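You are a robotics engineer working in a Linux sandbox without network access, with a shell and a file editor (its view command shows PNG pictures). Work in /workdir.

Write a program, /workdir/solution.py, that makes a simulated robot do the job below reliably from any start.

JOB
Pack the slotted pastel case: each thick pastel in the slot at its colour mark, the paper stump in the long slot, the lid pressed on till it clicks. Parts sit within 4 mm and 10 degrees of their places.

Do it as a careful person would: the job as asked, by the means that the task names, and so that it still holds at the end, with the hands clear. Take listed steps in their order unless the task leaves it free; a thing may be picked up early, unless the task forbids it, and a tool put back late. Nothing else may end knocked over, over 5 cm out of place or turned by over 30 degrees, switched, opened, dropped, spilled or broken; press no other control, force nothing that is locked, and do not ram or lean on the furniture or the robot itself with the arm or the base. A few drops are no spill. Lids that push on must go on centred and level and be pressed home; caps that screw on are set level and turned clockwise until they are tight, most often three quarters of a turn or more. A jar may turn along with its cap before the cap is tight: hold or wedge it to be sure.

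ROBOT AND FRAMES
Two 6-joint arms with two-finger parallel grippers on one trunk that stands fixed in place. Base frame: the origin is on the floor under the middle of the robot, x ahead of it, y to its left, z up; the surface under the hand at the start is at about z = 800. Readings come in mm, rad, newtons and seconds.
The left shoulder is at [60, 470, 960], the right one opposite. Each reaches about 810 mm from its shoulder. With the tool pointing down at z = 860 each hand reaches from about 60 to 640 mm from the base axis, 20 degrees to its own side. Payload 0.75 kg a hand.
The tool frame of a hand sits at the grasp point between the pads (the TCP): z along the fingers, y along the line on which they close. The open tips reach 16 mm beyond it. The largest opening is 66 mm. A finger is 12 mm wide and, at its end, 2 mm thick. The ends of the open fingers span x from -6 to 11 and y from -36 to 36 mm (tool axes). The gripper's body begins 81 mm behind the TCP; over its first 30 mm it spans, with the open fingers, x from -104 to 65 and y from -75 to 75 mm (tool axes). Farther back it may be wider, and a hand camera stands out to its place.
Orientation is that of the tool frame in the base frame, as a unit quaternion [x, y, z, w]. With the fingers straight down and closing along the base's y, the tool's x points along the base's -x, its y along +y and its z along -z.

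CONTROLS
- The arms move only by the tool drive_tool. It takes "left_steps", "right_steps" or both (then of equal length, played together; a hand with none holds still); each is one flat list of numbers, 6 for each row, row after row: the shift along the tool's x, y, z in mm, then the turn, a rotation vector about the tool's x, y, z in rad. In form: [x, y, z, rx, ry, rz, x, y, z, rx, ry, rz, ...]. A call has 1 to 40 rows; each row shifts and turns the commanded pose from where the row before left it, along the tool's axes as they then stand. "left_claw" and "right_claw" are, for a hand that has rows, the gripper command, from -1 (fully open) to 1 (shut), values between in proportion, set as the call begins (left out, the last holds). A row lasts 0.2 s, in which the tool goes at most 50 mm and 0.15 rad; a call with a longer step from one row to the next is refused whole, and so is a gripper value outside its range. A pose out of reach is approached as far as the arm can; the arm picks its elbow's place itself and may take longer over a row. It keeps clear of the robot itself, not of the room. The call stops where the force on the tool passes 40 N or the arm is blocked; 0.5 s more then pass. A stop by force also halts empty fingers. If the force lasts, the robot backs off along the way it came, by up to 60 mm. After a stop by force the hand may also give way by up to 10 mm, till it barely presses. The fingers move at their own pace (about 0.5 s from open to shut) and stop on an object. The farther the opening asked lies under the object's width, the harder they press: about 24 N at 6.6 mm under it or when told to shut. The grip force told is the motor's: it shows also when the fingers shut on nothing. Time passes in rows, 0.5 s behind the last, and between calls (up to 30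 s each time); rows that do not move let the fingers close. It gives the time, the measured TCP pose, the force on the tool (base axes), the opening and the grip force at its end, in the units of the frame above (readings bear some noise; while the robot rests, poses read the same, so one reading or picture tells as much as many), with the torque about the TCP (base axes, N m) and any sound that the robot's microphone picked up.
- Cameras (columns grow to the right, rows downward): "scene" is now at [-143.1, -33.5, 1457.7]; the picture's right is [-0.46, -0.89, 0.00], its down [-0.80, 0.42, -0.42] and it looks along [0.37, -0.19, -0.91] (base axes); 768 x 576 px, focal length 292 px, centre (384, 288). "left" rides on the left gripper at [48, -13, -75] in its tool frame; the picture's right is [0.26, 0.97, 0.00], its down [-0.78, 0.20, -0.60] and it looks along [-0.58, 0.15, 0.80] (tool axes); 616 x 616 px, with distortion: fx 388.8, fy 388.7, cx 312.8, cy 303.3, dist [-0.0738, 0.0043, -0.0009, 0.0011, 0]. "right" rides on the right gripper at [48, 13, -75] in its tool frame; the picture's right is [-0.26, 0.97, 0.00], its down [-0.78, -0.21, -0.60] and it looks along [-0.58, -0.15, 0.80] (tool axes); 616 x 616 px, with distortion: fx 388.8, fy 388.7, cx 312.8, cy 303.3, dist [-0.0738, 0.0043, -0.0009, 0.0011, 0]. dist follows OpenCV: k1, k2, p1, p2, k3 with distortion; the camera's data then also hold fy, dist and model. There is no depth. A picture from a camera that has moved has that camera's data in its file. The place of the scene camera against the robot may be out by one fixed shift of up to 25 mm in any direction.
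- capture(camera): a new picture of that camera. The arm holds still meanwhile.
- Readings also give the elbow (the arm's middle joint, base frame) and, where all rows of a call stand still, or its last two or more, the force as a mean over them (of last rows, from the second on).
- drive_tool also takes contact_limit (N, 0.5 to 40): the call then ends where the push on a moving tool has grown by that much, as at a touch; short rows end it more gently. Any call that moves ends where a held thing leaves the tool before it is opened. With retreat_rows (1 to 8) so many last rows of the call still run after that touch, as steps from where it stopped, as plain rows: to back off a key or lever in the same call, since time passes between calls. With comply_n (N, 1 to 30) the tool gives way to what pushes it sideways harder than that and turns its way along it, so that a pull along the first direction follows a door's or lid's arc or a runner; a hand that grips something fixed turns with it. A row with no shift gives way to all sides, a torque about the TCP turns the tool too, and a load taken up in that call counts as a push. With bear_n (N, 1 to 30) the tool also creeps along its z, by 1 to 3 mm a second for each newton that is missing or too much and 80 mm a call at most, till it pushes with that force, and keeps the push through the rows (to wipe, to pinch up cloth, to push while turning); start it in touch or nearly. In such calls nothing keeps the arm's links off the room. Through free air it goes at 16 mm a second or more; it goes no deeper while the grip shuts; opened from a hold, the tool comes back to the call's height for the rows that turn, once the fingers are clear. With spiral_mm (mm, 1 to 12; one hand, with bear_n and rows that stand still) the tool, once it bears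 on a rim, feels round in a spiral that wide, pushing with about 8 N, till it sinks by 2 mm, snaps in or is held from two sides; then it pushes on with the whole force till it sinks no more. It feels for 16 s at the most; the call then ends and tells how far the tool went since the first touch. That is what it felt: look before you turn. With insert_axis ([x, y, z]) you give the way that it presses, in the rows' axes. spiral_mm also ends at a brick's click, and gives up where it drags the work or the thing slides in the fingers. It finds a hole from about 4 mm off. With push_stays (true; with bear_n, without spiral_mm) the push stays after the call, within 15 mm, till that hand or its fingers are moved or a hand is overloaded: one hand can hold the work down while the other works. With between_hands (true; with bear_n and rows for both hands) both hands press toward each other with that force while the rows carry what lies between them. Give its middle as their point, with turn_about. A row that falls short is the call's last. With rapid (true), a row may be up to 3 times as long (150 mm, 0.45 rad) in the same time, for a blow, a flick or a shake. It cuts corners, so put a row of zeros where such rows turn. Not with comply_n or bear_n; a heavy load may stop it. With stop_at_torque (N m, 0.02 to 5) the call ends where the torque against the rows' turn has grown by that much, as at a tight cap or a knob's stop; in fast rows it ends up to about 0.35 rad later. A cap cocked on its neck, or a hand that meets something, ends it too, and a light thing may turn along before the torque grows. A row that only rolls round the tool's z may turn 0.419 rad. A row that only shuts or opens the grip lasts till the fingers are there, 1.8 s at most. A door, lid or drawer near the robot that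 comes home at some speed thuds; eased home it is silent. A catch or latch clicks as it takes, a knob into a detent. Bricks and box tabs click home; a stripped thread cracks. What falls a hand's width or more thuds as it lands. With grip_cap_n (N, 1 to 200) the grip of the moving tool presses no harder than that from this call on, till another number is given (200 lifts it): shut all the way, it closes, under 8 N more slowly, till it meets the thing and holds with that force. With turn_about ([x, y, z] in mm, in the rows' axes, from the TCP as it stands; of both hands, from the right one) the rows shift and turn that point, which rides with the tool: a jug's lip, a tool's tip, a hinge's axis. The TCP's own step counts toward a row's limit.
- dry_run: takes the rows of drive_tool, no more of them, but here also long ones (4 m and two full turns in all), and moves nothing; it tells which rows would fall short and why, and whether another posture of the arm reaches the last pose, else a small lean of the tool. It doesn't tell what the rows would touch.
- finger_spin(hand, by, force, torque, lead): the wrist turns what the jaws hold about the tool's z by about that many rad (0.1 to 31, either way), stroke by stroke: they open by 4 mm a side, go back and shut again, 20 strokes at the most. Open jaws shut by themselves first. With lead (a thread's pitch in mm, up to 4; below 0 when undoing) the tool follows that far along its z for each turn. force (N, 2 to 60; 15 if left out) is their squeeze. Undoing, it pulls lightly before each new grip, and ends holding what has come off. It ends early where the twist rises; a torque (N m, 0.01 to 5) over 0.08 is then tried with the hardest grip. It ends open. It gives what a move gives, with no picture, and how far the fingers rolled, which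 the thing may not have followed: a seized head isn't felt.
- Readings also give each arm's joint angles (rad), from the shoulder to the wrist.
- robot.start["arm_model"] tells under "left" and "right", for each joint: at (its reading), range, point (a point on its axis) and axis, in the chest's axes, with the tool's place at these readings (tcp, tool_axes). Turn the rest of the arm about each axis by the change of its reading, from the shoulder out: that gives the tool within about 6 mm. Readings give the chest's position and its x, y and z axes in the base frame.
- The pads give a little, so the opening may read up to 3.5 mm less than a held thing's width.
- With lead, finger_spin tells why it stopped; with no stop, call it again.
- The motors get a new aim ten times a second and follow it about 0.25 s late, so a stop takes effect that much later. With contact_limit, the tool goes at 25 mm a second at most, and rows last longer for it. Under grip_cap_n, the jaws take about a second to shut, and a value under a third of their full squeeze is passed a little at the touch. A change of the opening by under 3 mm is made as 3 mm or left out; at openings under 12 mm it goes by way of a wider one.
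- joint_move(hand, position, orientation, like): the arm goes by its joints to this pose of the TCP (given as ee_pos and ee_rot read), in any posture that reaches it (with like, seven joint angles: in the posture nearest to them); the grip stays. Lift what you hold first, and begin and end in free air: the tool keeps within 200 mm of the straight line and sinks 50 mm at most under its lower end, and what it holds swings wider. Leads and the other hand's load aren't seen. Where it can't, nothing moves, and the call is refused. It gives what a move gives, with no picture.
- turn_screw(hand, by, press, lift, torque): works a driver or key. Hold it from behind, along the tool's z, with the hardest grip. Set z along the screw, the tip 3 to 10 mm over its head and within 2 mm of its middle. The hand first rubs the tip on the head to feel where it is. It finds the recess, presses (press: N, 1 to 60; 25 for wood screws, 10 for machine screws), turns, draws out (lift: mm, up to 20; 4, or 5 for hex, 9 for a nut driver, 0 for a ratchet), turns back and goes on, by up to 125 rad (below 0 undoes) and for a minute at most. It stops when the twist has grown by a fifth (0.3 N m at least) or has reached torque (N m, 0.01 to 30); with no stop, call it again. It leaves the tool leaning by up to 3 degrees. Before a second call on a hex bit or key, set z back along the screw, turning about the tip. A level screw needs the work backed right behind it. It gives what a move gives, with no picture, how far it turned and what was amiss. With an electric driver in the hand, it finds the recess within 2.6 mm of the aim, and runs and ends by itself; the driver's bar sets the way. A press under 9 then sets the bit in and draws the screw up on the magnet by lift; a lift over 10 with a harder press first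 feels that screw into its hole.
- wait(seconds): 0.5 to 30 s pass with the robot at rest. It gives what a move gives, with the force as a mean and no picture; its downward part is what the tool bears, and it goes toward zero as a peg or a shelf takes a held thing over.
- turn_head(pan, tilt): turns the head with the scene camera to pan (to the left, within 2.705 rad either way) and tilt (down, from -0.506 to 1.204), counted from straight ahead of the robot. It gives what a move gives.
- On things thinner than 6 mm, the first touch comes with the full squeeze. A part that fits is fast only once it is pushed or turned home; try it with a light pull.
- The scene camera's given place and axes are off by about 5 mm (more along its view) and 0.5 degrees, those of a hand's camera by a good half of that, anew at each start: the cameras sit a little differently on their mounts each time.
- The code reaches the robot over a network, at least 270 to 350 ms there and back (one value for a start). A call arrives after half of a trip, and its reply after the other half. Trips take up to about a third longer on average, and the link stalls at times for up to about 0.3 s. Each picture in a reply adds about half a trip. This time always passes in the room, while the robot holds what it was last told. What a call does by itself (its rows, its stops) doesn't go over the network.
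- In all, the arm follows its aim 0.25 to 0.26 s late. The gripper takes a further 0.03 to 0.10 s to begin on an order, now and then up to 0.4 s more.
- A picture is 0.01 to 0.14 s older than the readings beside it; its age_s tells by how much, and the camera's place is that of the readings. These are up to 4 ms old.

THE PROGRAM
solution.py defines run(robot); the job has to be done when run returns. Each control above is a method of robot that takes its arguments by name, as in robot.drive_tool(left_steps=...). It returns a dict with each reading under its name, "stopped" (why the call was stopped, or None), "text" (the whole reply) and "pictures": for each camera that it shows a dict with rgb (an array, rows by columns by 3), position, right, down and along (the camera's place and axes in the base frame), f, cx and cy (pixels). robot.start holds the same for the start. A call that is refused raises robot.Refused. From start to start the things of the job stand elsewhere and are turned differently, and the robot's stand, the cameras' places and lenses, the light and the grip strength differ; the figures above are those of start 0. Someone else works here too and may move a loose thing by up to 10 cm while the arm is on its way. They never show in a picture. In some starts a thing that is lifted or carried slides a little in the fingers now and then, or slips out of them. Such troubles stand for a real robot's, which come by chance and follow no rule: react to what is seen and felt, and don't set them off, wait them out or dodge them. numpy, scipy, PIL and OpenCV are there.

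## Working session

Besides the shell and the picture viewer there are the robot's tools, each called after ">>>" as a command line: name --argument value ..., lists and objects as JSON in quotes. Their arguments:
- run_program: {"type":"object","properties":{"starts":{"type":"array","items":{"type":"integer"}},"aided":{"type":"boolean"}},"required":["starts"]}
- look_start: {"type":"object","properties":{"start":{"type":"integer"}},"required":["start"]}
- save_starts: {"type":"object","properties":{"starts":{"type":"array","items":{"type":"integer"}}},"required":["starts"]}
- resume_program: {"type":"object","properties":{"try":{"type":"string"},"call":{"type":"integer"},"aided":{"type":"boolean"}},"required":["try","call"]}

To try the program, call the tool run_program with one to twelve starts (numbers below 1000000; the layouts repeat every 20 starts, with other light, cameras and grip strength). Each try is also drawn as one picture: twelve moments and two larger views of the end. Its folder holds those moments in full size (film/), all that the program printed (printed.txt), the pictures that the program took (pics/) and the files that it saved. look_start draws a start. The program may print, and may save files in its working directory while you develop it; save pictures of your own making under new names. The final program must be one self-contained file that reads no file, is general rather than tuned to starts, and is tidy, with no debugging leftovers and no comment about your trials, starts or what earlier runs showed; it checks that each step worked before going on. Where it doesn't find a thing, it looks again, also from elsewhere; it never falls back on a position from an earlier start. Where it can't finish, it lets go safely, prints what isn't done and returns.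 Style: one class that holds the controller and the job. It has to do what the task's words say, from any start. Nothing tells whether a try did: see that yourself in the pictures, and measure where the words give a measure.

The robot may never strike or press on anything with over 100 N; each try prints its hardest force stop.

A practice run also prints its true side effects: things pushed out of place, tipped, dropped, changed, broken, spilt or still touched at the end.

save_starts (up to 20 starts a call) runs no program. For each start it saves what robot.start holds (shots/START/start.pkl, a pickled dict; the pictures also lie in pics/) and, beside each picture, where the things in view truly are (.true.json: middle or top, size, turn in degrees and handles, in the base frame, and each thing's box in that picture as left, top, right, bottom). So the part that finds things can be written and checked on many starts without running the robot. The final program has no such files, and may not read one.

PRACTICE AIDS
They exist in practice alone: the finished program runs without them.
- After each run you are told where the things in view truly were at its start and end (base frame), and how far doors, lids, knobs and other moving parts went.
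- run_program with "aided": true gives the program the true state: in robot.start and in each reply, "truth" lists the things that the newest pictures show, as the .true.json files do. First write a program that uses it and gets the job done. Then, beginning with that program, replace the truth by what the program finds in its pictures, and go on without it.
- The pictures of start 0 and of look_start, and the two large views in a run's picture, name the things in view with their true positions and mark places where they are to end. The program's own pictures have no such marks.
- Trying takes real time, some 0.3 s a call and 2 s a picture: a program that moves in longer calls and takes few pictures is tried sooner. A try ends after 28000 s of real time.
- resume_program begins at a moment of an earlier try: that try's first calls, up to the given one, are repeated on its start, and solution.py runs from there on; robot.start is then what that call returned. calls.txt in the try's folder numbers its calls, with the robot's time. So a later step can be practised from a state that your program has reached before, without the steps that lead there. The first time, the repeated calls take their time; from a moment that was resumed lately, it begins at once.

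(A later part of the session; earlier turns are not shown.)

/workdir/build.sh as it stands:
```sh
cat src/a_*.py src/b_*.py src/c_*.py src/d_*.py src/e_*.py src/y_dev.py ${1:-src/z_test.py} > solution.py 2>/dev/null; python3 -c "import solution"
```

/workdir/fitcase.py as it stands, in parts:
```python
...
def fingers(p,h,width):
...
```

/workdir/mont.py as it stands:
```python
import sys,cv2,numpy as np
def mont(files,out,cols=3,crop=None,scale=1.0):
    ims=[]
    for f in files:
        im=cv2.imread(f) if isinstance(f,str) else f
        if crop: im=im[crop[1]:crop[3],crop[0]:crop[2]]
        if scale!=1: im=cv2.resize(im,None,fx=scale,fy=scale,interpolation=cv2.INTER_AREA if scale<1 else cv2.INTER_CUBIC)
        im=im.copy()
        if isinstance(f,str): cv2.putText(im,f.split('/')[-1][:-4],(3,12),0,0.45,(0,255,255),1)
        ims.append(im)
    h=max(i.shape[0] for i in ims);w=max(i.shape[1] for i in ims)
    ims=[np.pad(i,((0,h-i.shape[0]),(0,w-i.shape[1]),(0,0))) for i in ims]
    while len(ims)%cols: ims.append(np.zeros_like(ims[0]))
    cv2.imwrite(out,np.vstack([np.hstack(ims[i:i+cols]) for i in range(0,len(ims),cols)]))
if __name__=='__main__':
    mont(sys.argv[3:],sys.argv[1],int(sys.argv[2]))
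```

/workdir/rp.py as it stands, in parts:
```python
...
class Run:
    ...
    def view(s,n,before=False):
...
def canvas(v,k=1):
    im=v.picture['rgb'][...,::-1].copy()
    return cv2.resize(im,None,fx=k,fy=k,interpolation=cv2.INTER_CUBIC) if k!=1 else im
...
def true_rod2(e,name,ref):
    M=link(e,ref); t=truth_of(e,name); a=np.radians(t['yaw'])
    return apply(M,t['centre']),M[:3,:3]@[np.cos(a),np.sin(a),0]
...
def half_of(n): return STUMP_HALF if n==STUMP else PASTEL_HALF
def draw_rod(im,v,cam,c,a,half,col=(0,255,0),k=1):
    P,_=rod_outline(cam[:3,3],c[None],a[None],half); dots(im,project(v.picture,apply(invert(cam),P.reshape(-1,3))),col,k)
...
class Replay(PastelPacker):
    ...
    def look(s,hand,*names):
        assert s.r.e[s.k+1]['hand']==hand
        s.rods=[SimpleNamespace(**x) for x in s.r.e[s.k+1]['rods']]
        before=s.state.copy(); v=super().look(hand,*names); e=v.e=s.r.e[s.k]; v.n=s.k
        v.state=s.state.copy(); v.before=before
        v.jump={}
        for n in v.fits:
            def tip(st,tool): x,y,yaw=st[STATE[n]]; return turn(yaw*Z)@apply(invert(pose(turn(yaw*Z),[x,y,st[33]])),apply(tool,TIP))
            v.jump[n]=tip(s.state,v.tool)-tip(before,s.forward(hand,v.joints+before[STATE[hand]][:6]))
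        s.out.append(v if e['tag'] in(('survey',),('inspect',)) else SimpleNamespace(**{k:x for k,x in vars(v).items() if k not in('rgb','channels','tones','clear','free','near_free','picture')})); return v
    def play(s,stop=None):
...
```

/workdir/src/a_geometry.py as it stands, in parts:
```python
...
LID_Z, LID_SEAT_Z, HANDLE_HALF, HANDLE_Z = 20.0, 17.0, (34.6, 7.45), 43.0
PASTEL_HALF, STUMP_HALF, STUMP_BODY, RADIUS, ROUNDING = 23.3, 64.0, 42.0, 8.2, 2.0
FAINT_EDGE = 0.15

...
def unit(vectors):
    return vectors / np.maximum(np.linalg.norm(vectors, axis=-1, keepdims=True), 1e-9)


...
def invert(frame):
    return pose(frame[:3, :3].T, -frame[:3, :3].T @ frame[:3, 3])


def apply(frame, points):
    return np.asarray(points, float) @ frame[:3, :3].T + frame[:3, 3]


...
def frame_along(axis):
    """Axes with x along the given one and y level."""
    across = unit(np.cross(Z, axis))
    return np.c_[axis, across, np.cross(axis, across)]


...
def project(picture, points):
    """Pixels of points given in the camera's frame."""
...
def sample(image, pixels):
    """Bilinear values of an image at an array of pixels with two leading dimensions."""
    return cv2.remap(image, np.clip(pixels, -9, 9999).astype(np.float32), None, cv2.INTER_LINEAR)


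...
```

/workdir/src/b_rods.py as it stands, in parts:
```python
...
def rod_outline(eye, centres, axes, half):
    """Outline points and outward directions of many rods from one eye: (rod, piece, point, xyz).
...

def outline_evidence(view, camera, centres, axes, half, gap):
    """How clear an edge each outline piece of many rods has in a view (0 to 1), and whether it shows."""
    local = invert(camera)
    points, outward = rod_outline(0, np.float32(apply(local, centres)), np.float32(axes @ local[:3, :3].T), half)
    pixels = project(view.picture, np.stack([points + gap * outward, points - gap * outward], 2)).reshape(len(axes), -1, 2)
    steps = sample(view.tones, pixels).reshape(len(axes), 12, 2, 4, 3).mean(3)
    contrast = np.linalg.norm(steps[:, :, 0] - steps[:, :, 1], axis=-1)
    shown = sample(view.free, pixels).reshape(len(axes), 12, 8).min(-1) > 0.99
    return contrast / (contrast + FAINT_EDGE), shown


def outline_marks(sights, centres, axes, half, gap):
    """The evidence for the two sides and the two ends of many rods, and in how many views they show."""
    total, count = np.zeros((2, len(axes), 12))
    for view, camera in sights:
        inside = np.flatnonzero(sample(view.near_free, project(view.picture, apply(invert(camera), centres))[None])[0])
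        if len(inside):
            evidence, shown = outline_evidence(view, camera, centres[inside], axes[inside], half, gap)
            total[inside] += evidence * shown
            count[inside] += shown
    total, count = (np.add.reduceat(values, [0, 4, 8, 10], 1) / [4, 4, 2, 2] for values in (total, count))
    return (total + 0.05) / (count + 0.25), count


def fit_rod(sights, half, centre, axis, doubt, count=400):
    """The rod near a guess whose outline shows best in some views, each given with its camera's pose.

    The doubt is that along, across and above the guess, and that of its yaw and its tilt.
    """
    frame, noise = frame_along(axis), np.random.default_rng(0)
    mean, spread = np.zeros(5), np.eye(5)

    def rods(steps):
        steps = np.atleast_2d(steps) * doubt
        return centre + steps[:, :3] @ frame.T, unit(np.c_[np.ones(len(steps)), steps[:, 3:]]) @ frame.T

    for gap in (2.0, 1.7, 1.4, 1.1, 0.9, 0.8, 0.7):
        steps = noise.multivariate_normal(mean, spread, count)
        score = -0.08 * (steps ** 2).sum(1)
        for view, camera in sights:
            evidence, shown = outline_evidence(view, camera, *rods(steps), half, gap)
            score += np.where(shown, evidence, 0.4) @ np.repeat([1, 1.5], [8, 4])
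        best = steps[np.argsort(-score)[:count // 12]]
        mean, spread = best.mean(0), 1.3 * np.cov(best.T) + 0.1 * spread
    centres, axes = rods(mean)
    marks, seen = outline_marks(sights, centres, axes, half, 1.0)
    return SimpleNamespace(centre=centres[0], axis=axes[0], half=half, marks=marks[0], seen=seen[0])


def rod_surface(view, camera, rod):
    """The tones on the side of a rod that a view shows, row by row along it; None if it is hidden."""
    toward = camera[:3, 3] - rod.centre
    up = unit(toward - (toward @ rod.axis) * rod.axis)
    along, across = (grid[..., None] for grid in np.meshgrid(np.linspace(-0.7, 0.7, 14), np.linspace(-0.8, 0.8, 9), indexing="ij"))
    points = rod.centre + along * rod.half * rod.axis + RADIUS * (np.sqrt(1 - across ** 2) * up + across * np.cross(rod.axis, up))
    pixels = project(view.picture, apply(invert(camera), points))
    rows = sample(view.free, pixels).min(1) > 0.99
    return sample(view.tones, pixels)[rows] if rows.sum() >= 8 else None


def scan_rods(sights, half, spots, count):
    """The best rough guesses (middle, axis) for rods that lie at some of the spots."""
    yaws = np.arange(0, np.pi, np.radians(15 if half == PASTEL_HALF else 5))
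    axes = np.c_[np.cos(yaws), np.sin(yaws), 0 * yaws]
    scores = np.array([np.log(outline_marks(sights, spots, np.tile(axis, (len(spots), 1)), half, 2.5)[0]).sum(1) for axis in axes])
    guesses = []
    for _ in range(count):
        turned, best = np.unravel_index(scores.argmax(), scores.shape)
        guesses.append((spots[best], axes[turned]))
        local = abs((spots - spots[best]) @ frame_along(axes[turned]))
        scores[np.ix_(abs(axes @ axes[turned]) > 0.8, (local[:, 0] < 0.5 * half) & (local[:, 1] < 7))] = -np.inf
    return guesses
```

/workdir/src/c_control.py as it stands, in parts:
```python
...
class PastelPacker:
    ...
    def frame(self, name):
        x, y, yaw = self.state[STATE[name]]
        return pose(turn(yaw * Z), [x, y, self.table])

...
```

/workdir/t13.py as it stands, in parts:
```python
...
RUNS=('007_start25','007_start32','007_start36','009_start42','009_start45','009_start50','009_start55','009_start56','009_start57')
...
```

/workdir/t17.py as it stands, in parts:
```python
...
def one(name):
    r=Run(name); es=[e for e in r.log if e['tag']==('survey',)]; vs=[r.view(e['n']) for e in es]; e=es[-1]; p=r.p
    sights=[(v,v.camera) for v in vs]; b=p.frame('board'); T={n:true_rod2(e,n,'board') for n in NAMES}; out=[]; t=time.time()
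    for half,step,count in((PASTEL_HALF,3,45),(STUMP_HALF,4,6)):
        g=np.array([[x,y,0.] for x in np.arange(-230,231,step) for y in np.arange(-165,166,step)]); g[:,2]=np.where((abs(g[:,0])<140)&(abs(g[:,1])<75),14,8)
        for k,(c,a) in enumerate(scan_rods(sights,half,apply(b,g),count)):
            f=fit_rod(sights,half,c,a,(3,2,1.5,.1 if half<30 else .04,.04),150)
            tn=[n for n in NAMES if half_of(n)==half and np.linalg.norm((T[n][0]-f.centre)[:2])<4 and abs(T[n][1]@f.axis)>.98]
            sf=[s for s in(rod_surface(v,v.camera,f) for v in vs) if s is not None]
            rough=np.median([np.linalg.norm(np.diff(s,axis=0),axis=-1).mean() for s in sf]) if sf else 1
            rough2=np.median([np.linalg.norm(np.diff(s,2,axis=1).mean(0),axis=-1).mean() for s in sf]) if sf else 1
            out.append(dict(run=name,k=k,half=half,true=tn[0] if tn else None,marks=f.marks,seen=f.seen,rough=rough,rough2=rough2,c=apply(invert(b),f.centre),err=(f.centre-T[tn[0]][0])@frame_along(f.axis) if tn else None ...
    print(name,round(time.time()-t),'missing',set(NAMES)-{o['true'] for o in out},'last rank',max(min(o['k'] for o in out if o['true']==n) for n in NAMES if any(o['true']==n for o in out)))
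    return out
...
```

View /tmp/m.png

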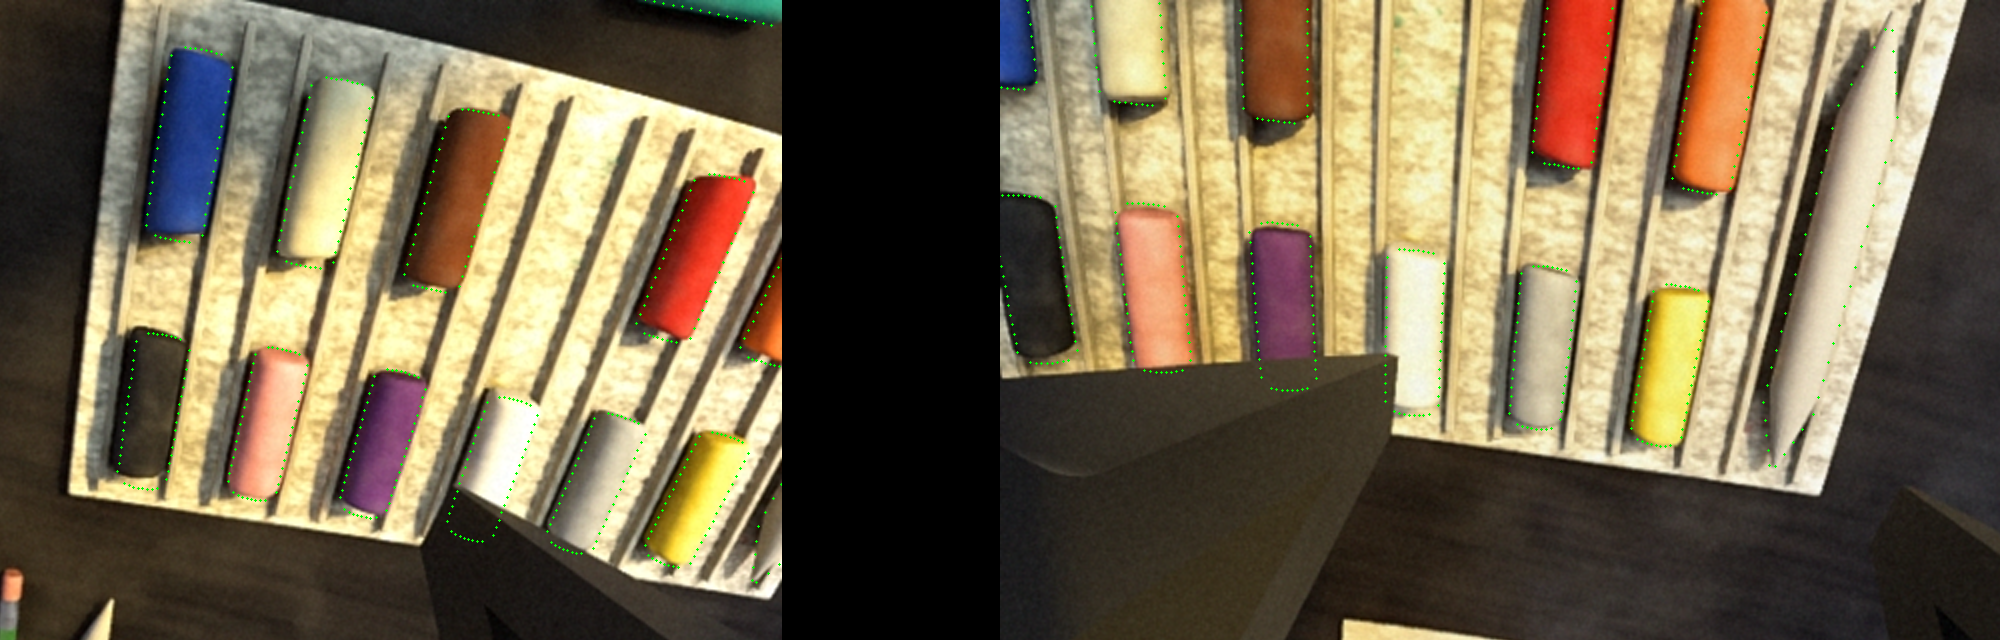

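```bash
cd /workdir && python3 - <<'E'
p='src/b_rods.py'; s=open(p).read()
old=s[s.index("def outline_evidence("):s.index("def outline_marks(")]
new='''def rod_face(eye, centres, axes, half, rows, lanes):
    """Points on the side of many rods that faces an eye: (rod, row, lane, xyz)."""
    axis, toward = axes[:, None, None], (eye - centres)[:, None, None]
    up = unit(toward - (toward * axis).sum(-1, keepdims=True) * axis)
    along, across = np.linspace(-0.72, 0.72, rows, dtype=np.float32)[:, None, None], np.float32(lanes)[:, None]
    return centres[:, None, None] + along * half * axis + RADIUS * (np.sqrt(1 - across ** 2) * up + across * np.cross(axis, up))


def look_up(view, points):
    """The tones at an array of points in the camera's frame, and which of them are not behind the fingers."""
    pixels = project(view.picture, points).reshape(len(points), -1, 2)
    return sample(view.tones, pixels).reshape(points.shape), sample(view.free, pixels).reshape(points.shape[:-1]) > 0.99


def outline_evidence(view, camera, centres, axes, half, gap):
    """How well each outline piece of many rods stands out round a smooth inside (0 to 1), and whether it shows."""
    local = invert(camera)
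    centres, axes = np.float32(apply(local, centres)), np.float32(axes @ local[:3, :3].T)
    points, outward = rod_outline(0, centres, axes, half)
    edge, shown = look_up(view, np.stack([points + gap * outward, points - gap * outward], 2))
    contrast = np.linalg.norm((edge[:, :, 0] - edge[:, :, 1]).mean(2), axis=-1)
    face, rows = look_up(view, rod_face(0, centres, axes, half, 10, (-0.45, 0, 0.45)))
    pairs = rows.all(2)[:, 1:] & rows.all(2)[:, :-1]
    changes = np.linalg.norm(np.diff(face.mean(2), axis=1), axis=-1) + np.linalg.norm(np.diff(face[:, 1:], 2, axis=2)[:, :, 0], axis=-1) / 2
    roughness = ((changes * pairs).sum(1) + 0.1) / (pairs.sum(1) + 0.5)
    return contrast / (contrast + FAINT_EDGE + ROUGH * roughness[:, None]), shown.all((2, 3))


'''
s=s.replace(old,new)
old=s[s.index("def rod_surface("):s.index("def scan_rods(")]
new='''def rod_tone(view, rod):
    """The mean tone of the shadier half of a rod's face, which a lamp does not burn out; None if it is hidden."""
    face = rod_face(view.camera[:3, 3], rod.centre[None], rod.axis[None], rod.half, 12, np.linspace(-0.8, 0.8, 9))
    face, shown = look_up(view, apply(invert(view.camera), face[0]))
    face = face[shown.all(1)].reshape(-1, 3)
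    return face[face[:, 0] <= np.median(face[:, 0])].mean(0) if len(face) > 70 else None


'''
s=s.replace(old,new); open(p,'w').write(s)
p='src/a_geometry.py'; s=open(p).read()
s=s.replace("23.3, 64.0, 42.0, 8.2, 2.0\nFAINT_EDGE = 0.15","23.3, 64.0, 45.0, 8.2, 2.0\nFAINT_EDGE, ROUGH = 0.05, 3.0")
open(p,'w').write(s)
s=open('t17.py').read()
a=s.index("            sf=["); b=s.index("            out.append")
s=s[:a]+"            sf=[s for s in(rod_tone(v,f) for v in vs) if s is not None]\n"+s[b:]
s=s.replace("rough=rough,rough2=rough2,","").replace("np.mean([s.mean((0,1)) for s in sf],0)","np.mean(sf,0)")
open('t17.py','w').write(s)
E
./build.sh src/z_aided.py; OMP_NUM_THREADS=1 timeout 560 python3 t17.py; cat > t19.py <<'E'
from rp import *
np.set_printoptions(precision=2)
C=pickle.load(open('/tmp/C.pkl','rb'))
q=lambda o: np.exp(np.log(o['marks']).mean())
for run in sorted({o['run'] for o in C}):
    L=[o for o in C if o['run']==run]; best={}
    for o in L:
        if o['true'] and (o['true'] not in best or q(o)>q(best[o['true']])): best[o['true']]=o
    tr=list(best.values())
    def overlaps(o): return any(abs((o['centre']-t['centre'])@frame_along(t['axis']))[0]<t['half']+10 and abs((o['centre']-t['centre'])@frame_along(t['axis']))[1]<12 for t in tr)
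    print(run,'true',[f"{o['true']}:{q(o):.2f}" for o in sorted(tr,key=q)[:4]],'false',[f"{q(o):.2f}@{o['c'][0]:.0f},{o['c'][1]:.0f}{'S' if o['half']>30 else ''}" for o in sorted([o for o in L if not o['true'] and not overlaps(o)],key=q)[::-1][:4]])
E=np.array([o['err'] for o in C if o['true']]); print(E.std(0),abs(E).max(0))
E
python3 t19.py
```

```text
007_start36 16 missing {'cream', 'stump'} last rank 11
009_start42 17 missing {'stump'} last rank 28
009_start45 17 missing {'stump'} last rank 24
009_start50 16 missing {'stump'} last rank 19
009_start57 17 missing {'stump'} last rank 21
007_start25 17 missing {'stump'} last rank 18
007_start32 17 missing {'stump'} last rank 14
009_start55 17 missing {'stump'} last rank 15
009_start56 16 missing {'stump'} last rank 15
007_start25 true ['cream:0.38', 'yellow:0.45', 'grey:0.48', 'brown:0.48'] false ['0.50@229,54', '0.45@228,-57S', '0.43@221,-25', '0.39@-112,-69']
007_start32 true ['black:0.34', 'cream:0.37', 'yellow:0.41', 'grey:0.47'] false ['0.41@230,-36', '0.40@-112,-69', '0.39@-56,9S', '0.37@230,-70S']
007_start36 true ['pink:0.46', 'orange:0.50', 'brown:0.50', 'red:0.51'] false ['0.53@222,52', '0.42@-111,-69', '0.40@79,-34', '0.40@195,28S']
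009_start42 true ['black:0.33', 'cream:0.38', 'yellow:0.41', 'orange:0.45'] false ['0.42@204,-85', '0.42@-112,-70', '0.42@222,-104', '0.35@134,-53']
009_start45 true ['cream:0.36', 'black:0.43', 'yellow:0.44', 'brown:0.46'] false ['0.57@221,-25', '0.51@229,53', '0.44@210,-55', '0.43@234,-57S']
009_start50 true ['cream:0.44', 'yellow:0.46', 'teal:0.47', 'black:0.48'] false ['0.53@219,113', '0.47@212,33', '0.38@-125,3S', '0.36@-56,-5S']
009_start55 true ['cream:0.42', 'yellow:0.43', 'pink:0.45', 'white:0.46'] false ['0.47@-94,-9S', '0.43@-112,-70', '0.43@-56,10S', '0.40@230,-101']
009_start56 true ['cream:0.38', 'pink:0.44', 'orange:0.47', 'brown:0.49'] false ['0.54@221,51', '0.47@228,-27', '0.42@-112,-69', '0.41@194,34S']
009_start57 true ['black:0.33', 'cream:0.42', 'yellow:0.44', 'white:0.45'] false ['0.53@218,19', '0.45@201,19', '0.43@201,98', '0.42@221,96']
[1.05 0.97 1.34] [2.96 2.62 4.38]
```

```bash
cd /workdir && cat > t20.py <<'E'
from rp import *
from t13 import RUNS
np.set_printoptions(precision=3)
# raw features at the true poses and in empty grooves
def feats(vs,c,a,half,gap):
    out=[]
    for v in vs:
        local=invert(v.camera); C,A=np.float32(apply(local,c[None])),np.float32(a[None]@local[:3,:3].T)
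        P,O=rod_outline(0,C,A,half); e,sh=look_up(v,np.stack([P+gap*O,P-gap*O],2)); f,rows=look_up(v,rod_face(0,C,A,half,12,(-.45,0,.45)))
        if not (sh.all() and rows.all()): continue
        con=np.linalg.norm((e[0,:,0]-e[0,:,1]).mean(1),axis=-1); f=f[0]; N=lambda x: np.linalg.norm(x,axis=-1)
        out.append([*np.add.reduceat(con,[0,4,8,10])/[4,4,2,2],N(np.diff(f.mean(1),axis=0)).mean(),N(np.diff(f,2,axis=0)).mean(),abs(np.diff(f[...,0],2,axis=0)).mean(),np.median(abs(np.diff(f[...,0],2,axis=0))),N(np.diff(f,2,axis=1)).mean()])
    return np.mean(out,0) if out else None
R={}
for name in RUNS:
    r=Run(name); es=[e for e in r.log if e['tag']==('survey',)]; vs=[r.view(e['n']) for e in es]; e=es[-1]; sights=[(v,v.camera) for v in vs]; b=r.p.frame('board')
    for n in ('cream','white','grey','black','stump','brown','yellow'):
        c,a=true_rod2(e,n,'board'); a=a*np.sign(a[0]); f=fit_rod(sights,half_of(n),c,a,(1,1,1,.02,.02),150); R.setdefault(n,[]).append(feats(vs,f.centre,f.axis,f.half,1))
        if n=='stump': print(name,(f.centre-c),f.marks,outline_marks(sights,f.centre[None],f.axis[None],f.half,2.5)[0])
    for x in (98,59,20,-20,-59,-98): R.setdefault('between',[]).append(feats(vs,apply(b,[x,0,14]),b[:3,1],PASTEL_HALF,1))
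    for y in (-120,120): R.setdefault('table',[]).append(feats(vs,apply(b,[-40,y,8]),b[:3,1],PASTEL_HALF,1))
for n,l in R.items(): l=np.array([x for x in l if x is not None]); print(n.ljust(8),len(l),np.median(l,0),'\n      min/max',l.min(0)[:4],l.max(0)[4:])
E
python3 t20.py
```

```text
007_start25 [-2.048 -0.147 -1.043] [0.113 0.445 0.327 0.364] [[0.118 0.52  0.355 0.398]]
007_start32 [-2.341  0.126 -0.536] [0.135 0.542 0.266 0.41 ] [[0.126 0.566 0.335 0.432]]
007_start36 [-0.536  0.615 -0.613] [0.093 0.582 0.323 0.389] [[0.131 0.647 0.457 0.427]]
009_start42 [-0.919  0.018 -0.863] [0.143 0.545 0.404 0.249] [[0.101 0.605 0.427 0.312]]
009_start45 [-2.501 -0.05  -1.17 ] [0.129 0.489 0.301 0.406] [[0.137 0.56  0.361 0.442]]
009_start50 [ 0.337  0.383 -1.451] [0.114 0.599 0.436 0.321] [[0.113 0.638 0.477 0.396]]
009_start55 [ 0.316  0.345 -0.31 ] [0.12 0.5  0.4  0.26] [[0.08  0.548 0.448 0.204]]
009_start56 [-0.737  0.778 -1.295] [0.089 0.507 0.254 0.36 ] [[0.133 0.633 0.408 0.404]]
009_start57 [-0.933  0.75  -1.318] [0.121 0.568 0.365 0.355] [[0.112 0.652 0.404 0.377]]
cream    9 [0.534 0.655 0.13  0.257 0.032 0.055 0.029 0.021 0.191] 
      min/max [0.477 0.585 0.106 0.148] [0.05  0.059 0.04  0.038 0.251]
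white    9 [0.593 0.493 0.345 0.483 0.02  0.035 0.016 0.01  0.135] 
      min/max [0.115 0.193 0.152 0.196] [0.03  0.039 0.023 0.017 0.191]
grey     9 [0.746 0.59  0.314 0.353 0.021 0.04  0.03  0.023 0.096] 
      min/max [0.435 0.389 0.21  0.164] [0.026 0.047 0.038 0.028 0.132]
black    9 [0.819 0.3   0.381 0.569 0.05  0.107 0.082 0.07  0.137] 
      min/max [0.23  0.218 0.148 0.062] [0.069 0.131 0.097 0.083 0.202]
stump    9 [0.064 0.706 0.283 0.299 0.022 0.038 0.026 0.012 0.224] 
      min/max [0.039 0.551 0.192 0.207] [0.036 0.05  0.036 0.016 0.268]
brown    9 [0.928 0.39  0.681 0.601 0.056 0.108 0.053 0.048 0.248] 
      min/max [0.726 0.336 0.628 0.496] [0.066 0.124 0.062 0.052 0.266]
yellow   9 [0.648 0.697 1.13  0.692 0.047 0.092 0.029 0.022 0.444] 
      min/max [0.404 0.365 0.337 0.491] [0.058 0.106 0.036 0.03  0.497]
between  54 [0.398 0.212 0.056 0.063 0.072 0.158 0.108 0.087 0.562] 
      min/max [0.136 0.049 0.028 0.032] [0.113 0.235 0.17  0.148 0.887]
table    18 [0.029 0.027 0.041 0.049 0.115 0.175 0.11  0.07  0.093] 
      min/max [0.014 0.012 0.01  0.03 ] [0.175 0.319 0.203 0.096 0.663]
```

```bash
cd /workdir && python3 - <<'E'
p='src/b_rods.py'; s=open(p).read()
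old=s[s.index("    pairs = rows.all(2)[:, 1:]"):s.index("def outline_marks(")]
new='''    rows = rows.all(2)[:, 2:] & rows.all(2)[:, :-2]
    changes = (np.linalg.norm(np.diff(face[:, 1:].mean(2), axis=1), axis=-1) + abs(np.diff(face[..., 0], 2, axis=1)).mean(2)
               + 0.2 * abs(np.diff(face[:, 2:, :, 0], 2, axis=2))[..., 0])
    roughness = ((changes * rows).sum(1) + 0.1) / (rows.sum(1) + 0.5)
    return contrast / (contrast + 0.03 + 3 * roughness[:, None]), shown.all((2, 3))


'''
s=s.replace(old,new)
s=s.replace("np.log(outline_marks(sights, spots, np.tile(axis, (len(spots), 1)), half, 2.5)[0]).sum(1)","likeness(outline_marks(sights, spots, np.tile(axis, (len(spots), 1)), half, 2.5)[0])")
s=s.replace('''def fit_rod(''','''def likeness(marks):
    """How much like a rod an outline is; one faint part does not spoil it, two do."""
    return np.exp(np.log(marks + 0.1).mean(-1)) - 0.1


def fit_rod(''')
open(p,'w').write(s)
p='src/a_geometry.py'; s=open(p).read()
s=s.replace("\nFAINT_EDGE, ROUGH = 0.05, 3.0","")
open(p,'w').write(s)
s=open('t19.py').read().replace("np.exp(np.log(o['marks']).mean())","likeness(o['marks'])").replace("not o['true'] and not overlaps(o)","not o['true'] and not overlaps(o) and o['c'][0]<190")
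open('t19.py','w').write(s)
s=open('t17.py').read().replace("np.arange(-230,231,step)","np.arange(-230,196,step)")
open('t17.py','w').write(s)
E
./build.sh src/z_aided.py; OMP_NUM_THREADS=1 timeout 560 python3 t17.py; python3 t19.py
```

```text
007_start25 16 missing {'stump'} last rank 11
007_start32 16 missing set() last rank 28
009_start55 14 missing {'stump'} last rank 11
009_start56 15 missing {'stump'} last rank 12
007_start25 true ['cream:0.46', 'black:0.46', 'grey:0.46', 'brown:0.49'] false ['0.38@165,14', '0.37@34,-146', '0.37@-129,-147', '0.36@14,-146']
007_start32 true ['black:0.28', 'stump:0.39', 'grey:0.48', 'cream:0.53'] false ['0.39@-56,9S', '0.38@6,-52', '0.36@24,-53', '0.36@163,61']
007_start36 true ['black:0.51', 'cream:0.52', 'brown:0.55', 'grey:0.57'] false ['0.43@-56,10S', '0.41@-120,-5S', '0.40@-126,-3S', '0.38@134,-52']
009_start42 true ['black:0.31', 'cream:0.42', 'brown:0.47', 'grey:0.48'] false ['0.43@-112,-70', '0.39@-119,-5S', '0.38@-137,-121', '0.37@-122,-122']
009_start45 true ['stump:0.37', 'cream:0.44', 'black:0.45', 'grey:0.47'] false ['0.39@164,-60', '0.38@15,-146', '0.37@-105,-147', '0.37@165,12']
009_start50 true ['cream:0.45', 'black:0.46', 'teal:0.54', 'brown:0.54'] false ['0.37@-121,-3S', '0.36@133,-52', '0.34@127,-139', '0.33@-55,-53']
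009_start55 true ['black:0.45', 'cream:0.48', 'grey:0.49', 'white:0.54'] false ['0.43@-94,-9S', '0.38@-55,10S', '0.37@128,150', '0.36@-126,27']
009_start56 true ['black:0.48', 'brown:0.52', 'grey:0.53', 'teal:0.54'] false ['0.44@-111,-69', '0.41@-126,-3S', '0.39@-57,-53', '0.39@-125,26']
009_start57 true ['black:0.31', 'cream:0.46', 'brown:0.48', 'white:0.52'] false ['0.39@58,-134', '0.39@-55,9S', '0.37@-125,4S', '0.36@-126,27']
[1.17 0.72 1.03] [3.64 2.16 4.11]
```

```bash
cd /workdir && cat > t21.py <<'E'
from rp import *
ims=[]
for name in ('009_start55','009_start56'):
  r=Run(name)
  for e in r.log:
    if e['tag']==('aim','stump') or (e['tag']==('survey',) and e is [x for x in r.log if x['tag']==('survey',)][4]) or e['tag']==('seat','stump'):
        v=r.view(e['n']); c,a=true_rod2(e,'stump','board' if e['tag'][0]!='seat' else 'case'); q=project(v.picture,apply(invert(v.camera),c)); k=3 if e['tag'][0]=='survey' else 1.7
        im=canvas(v,k); draw_rod(im,v,v.camera,c,a,STUMP_HALF,k=k); ims.append(cv2.getRectSubPix(im,(320,760),tuple(map(float,q*k-[0,40]))))
mont(ims,'/tmp/m.png',6)
E
python3 t21.py
```

```text
(no output)
```

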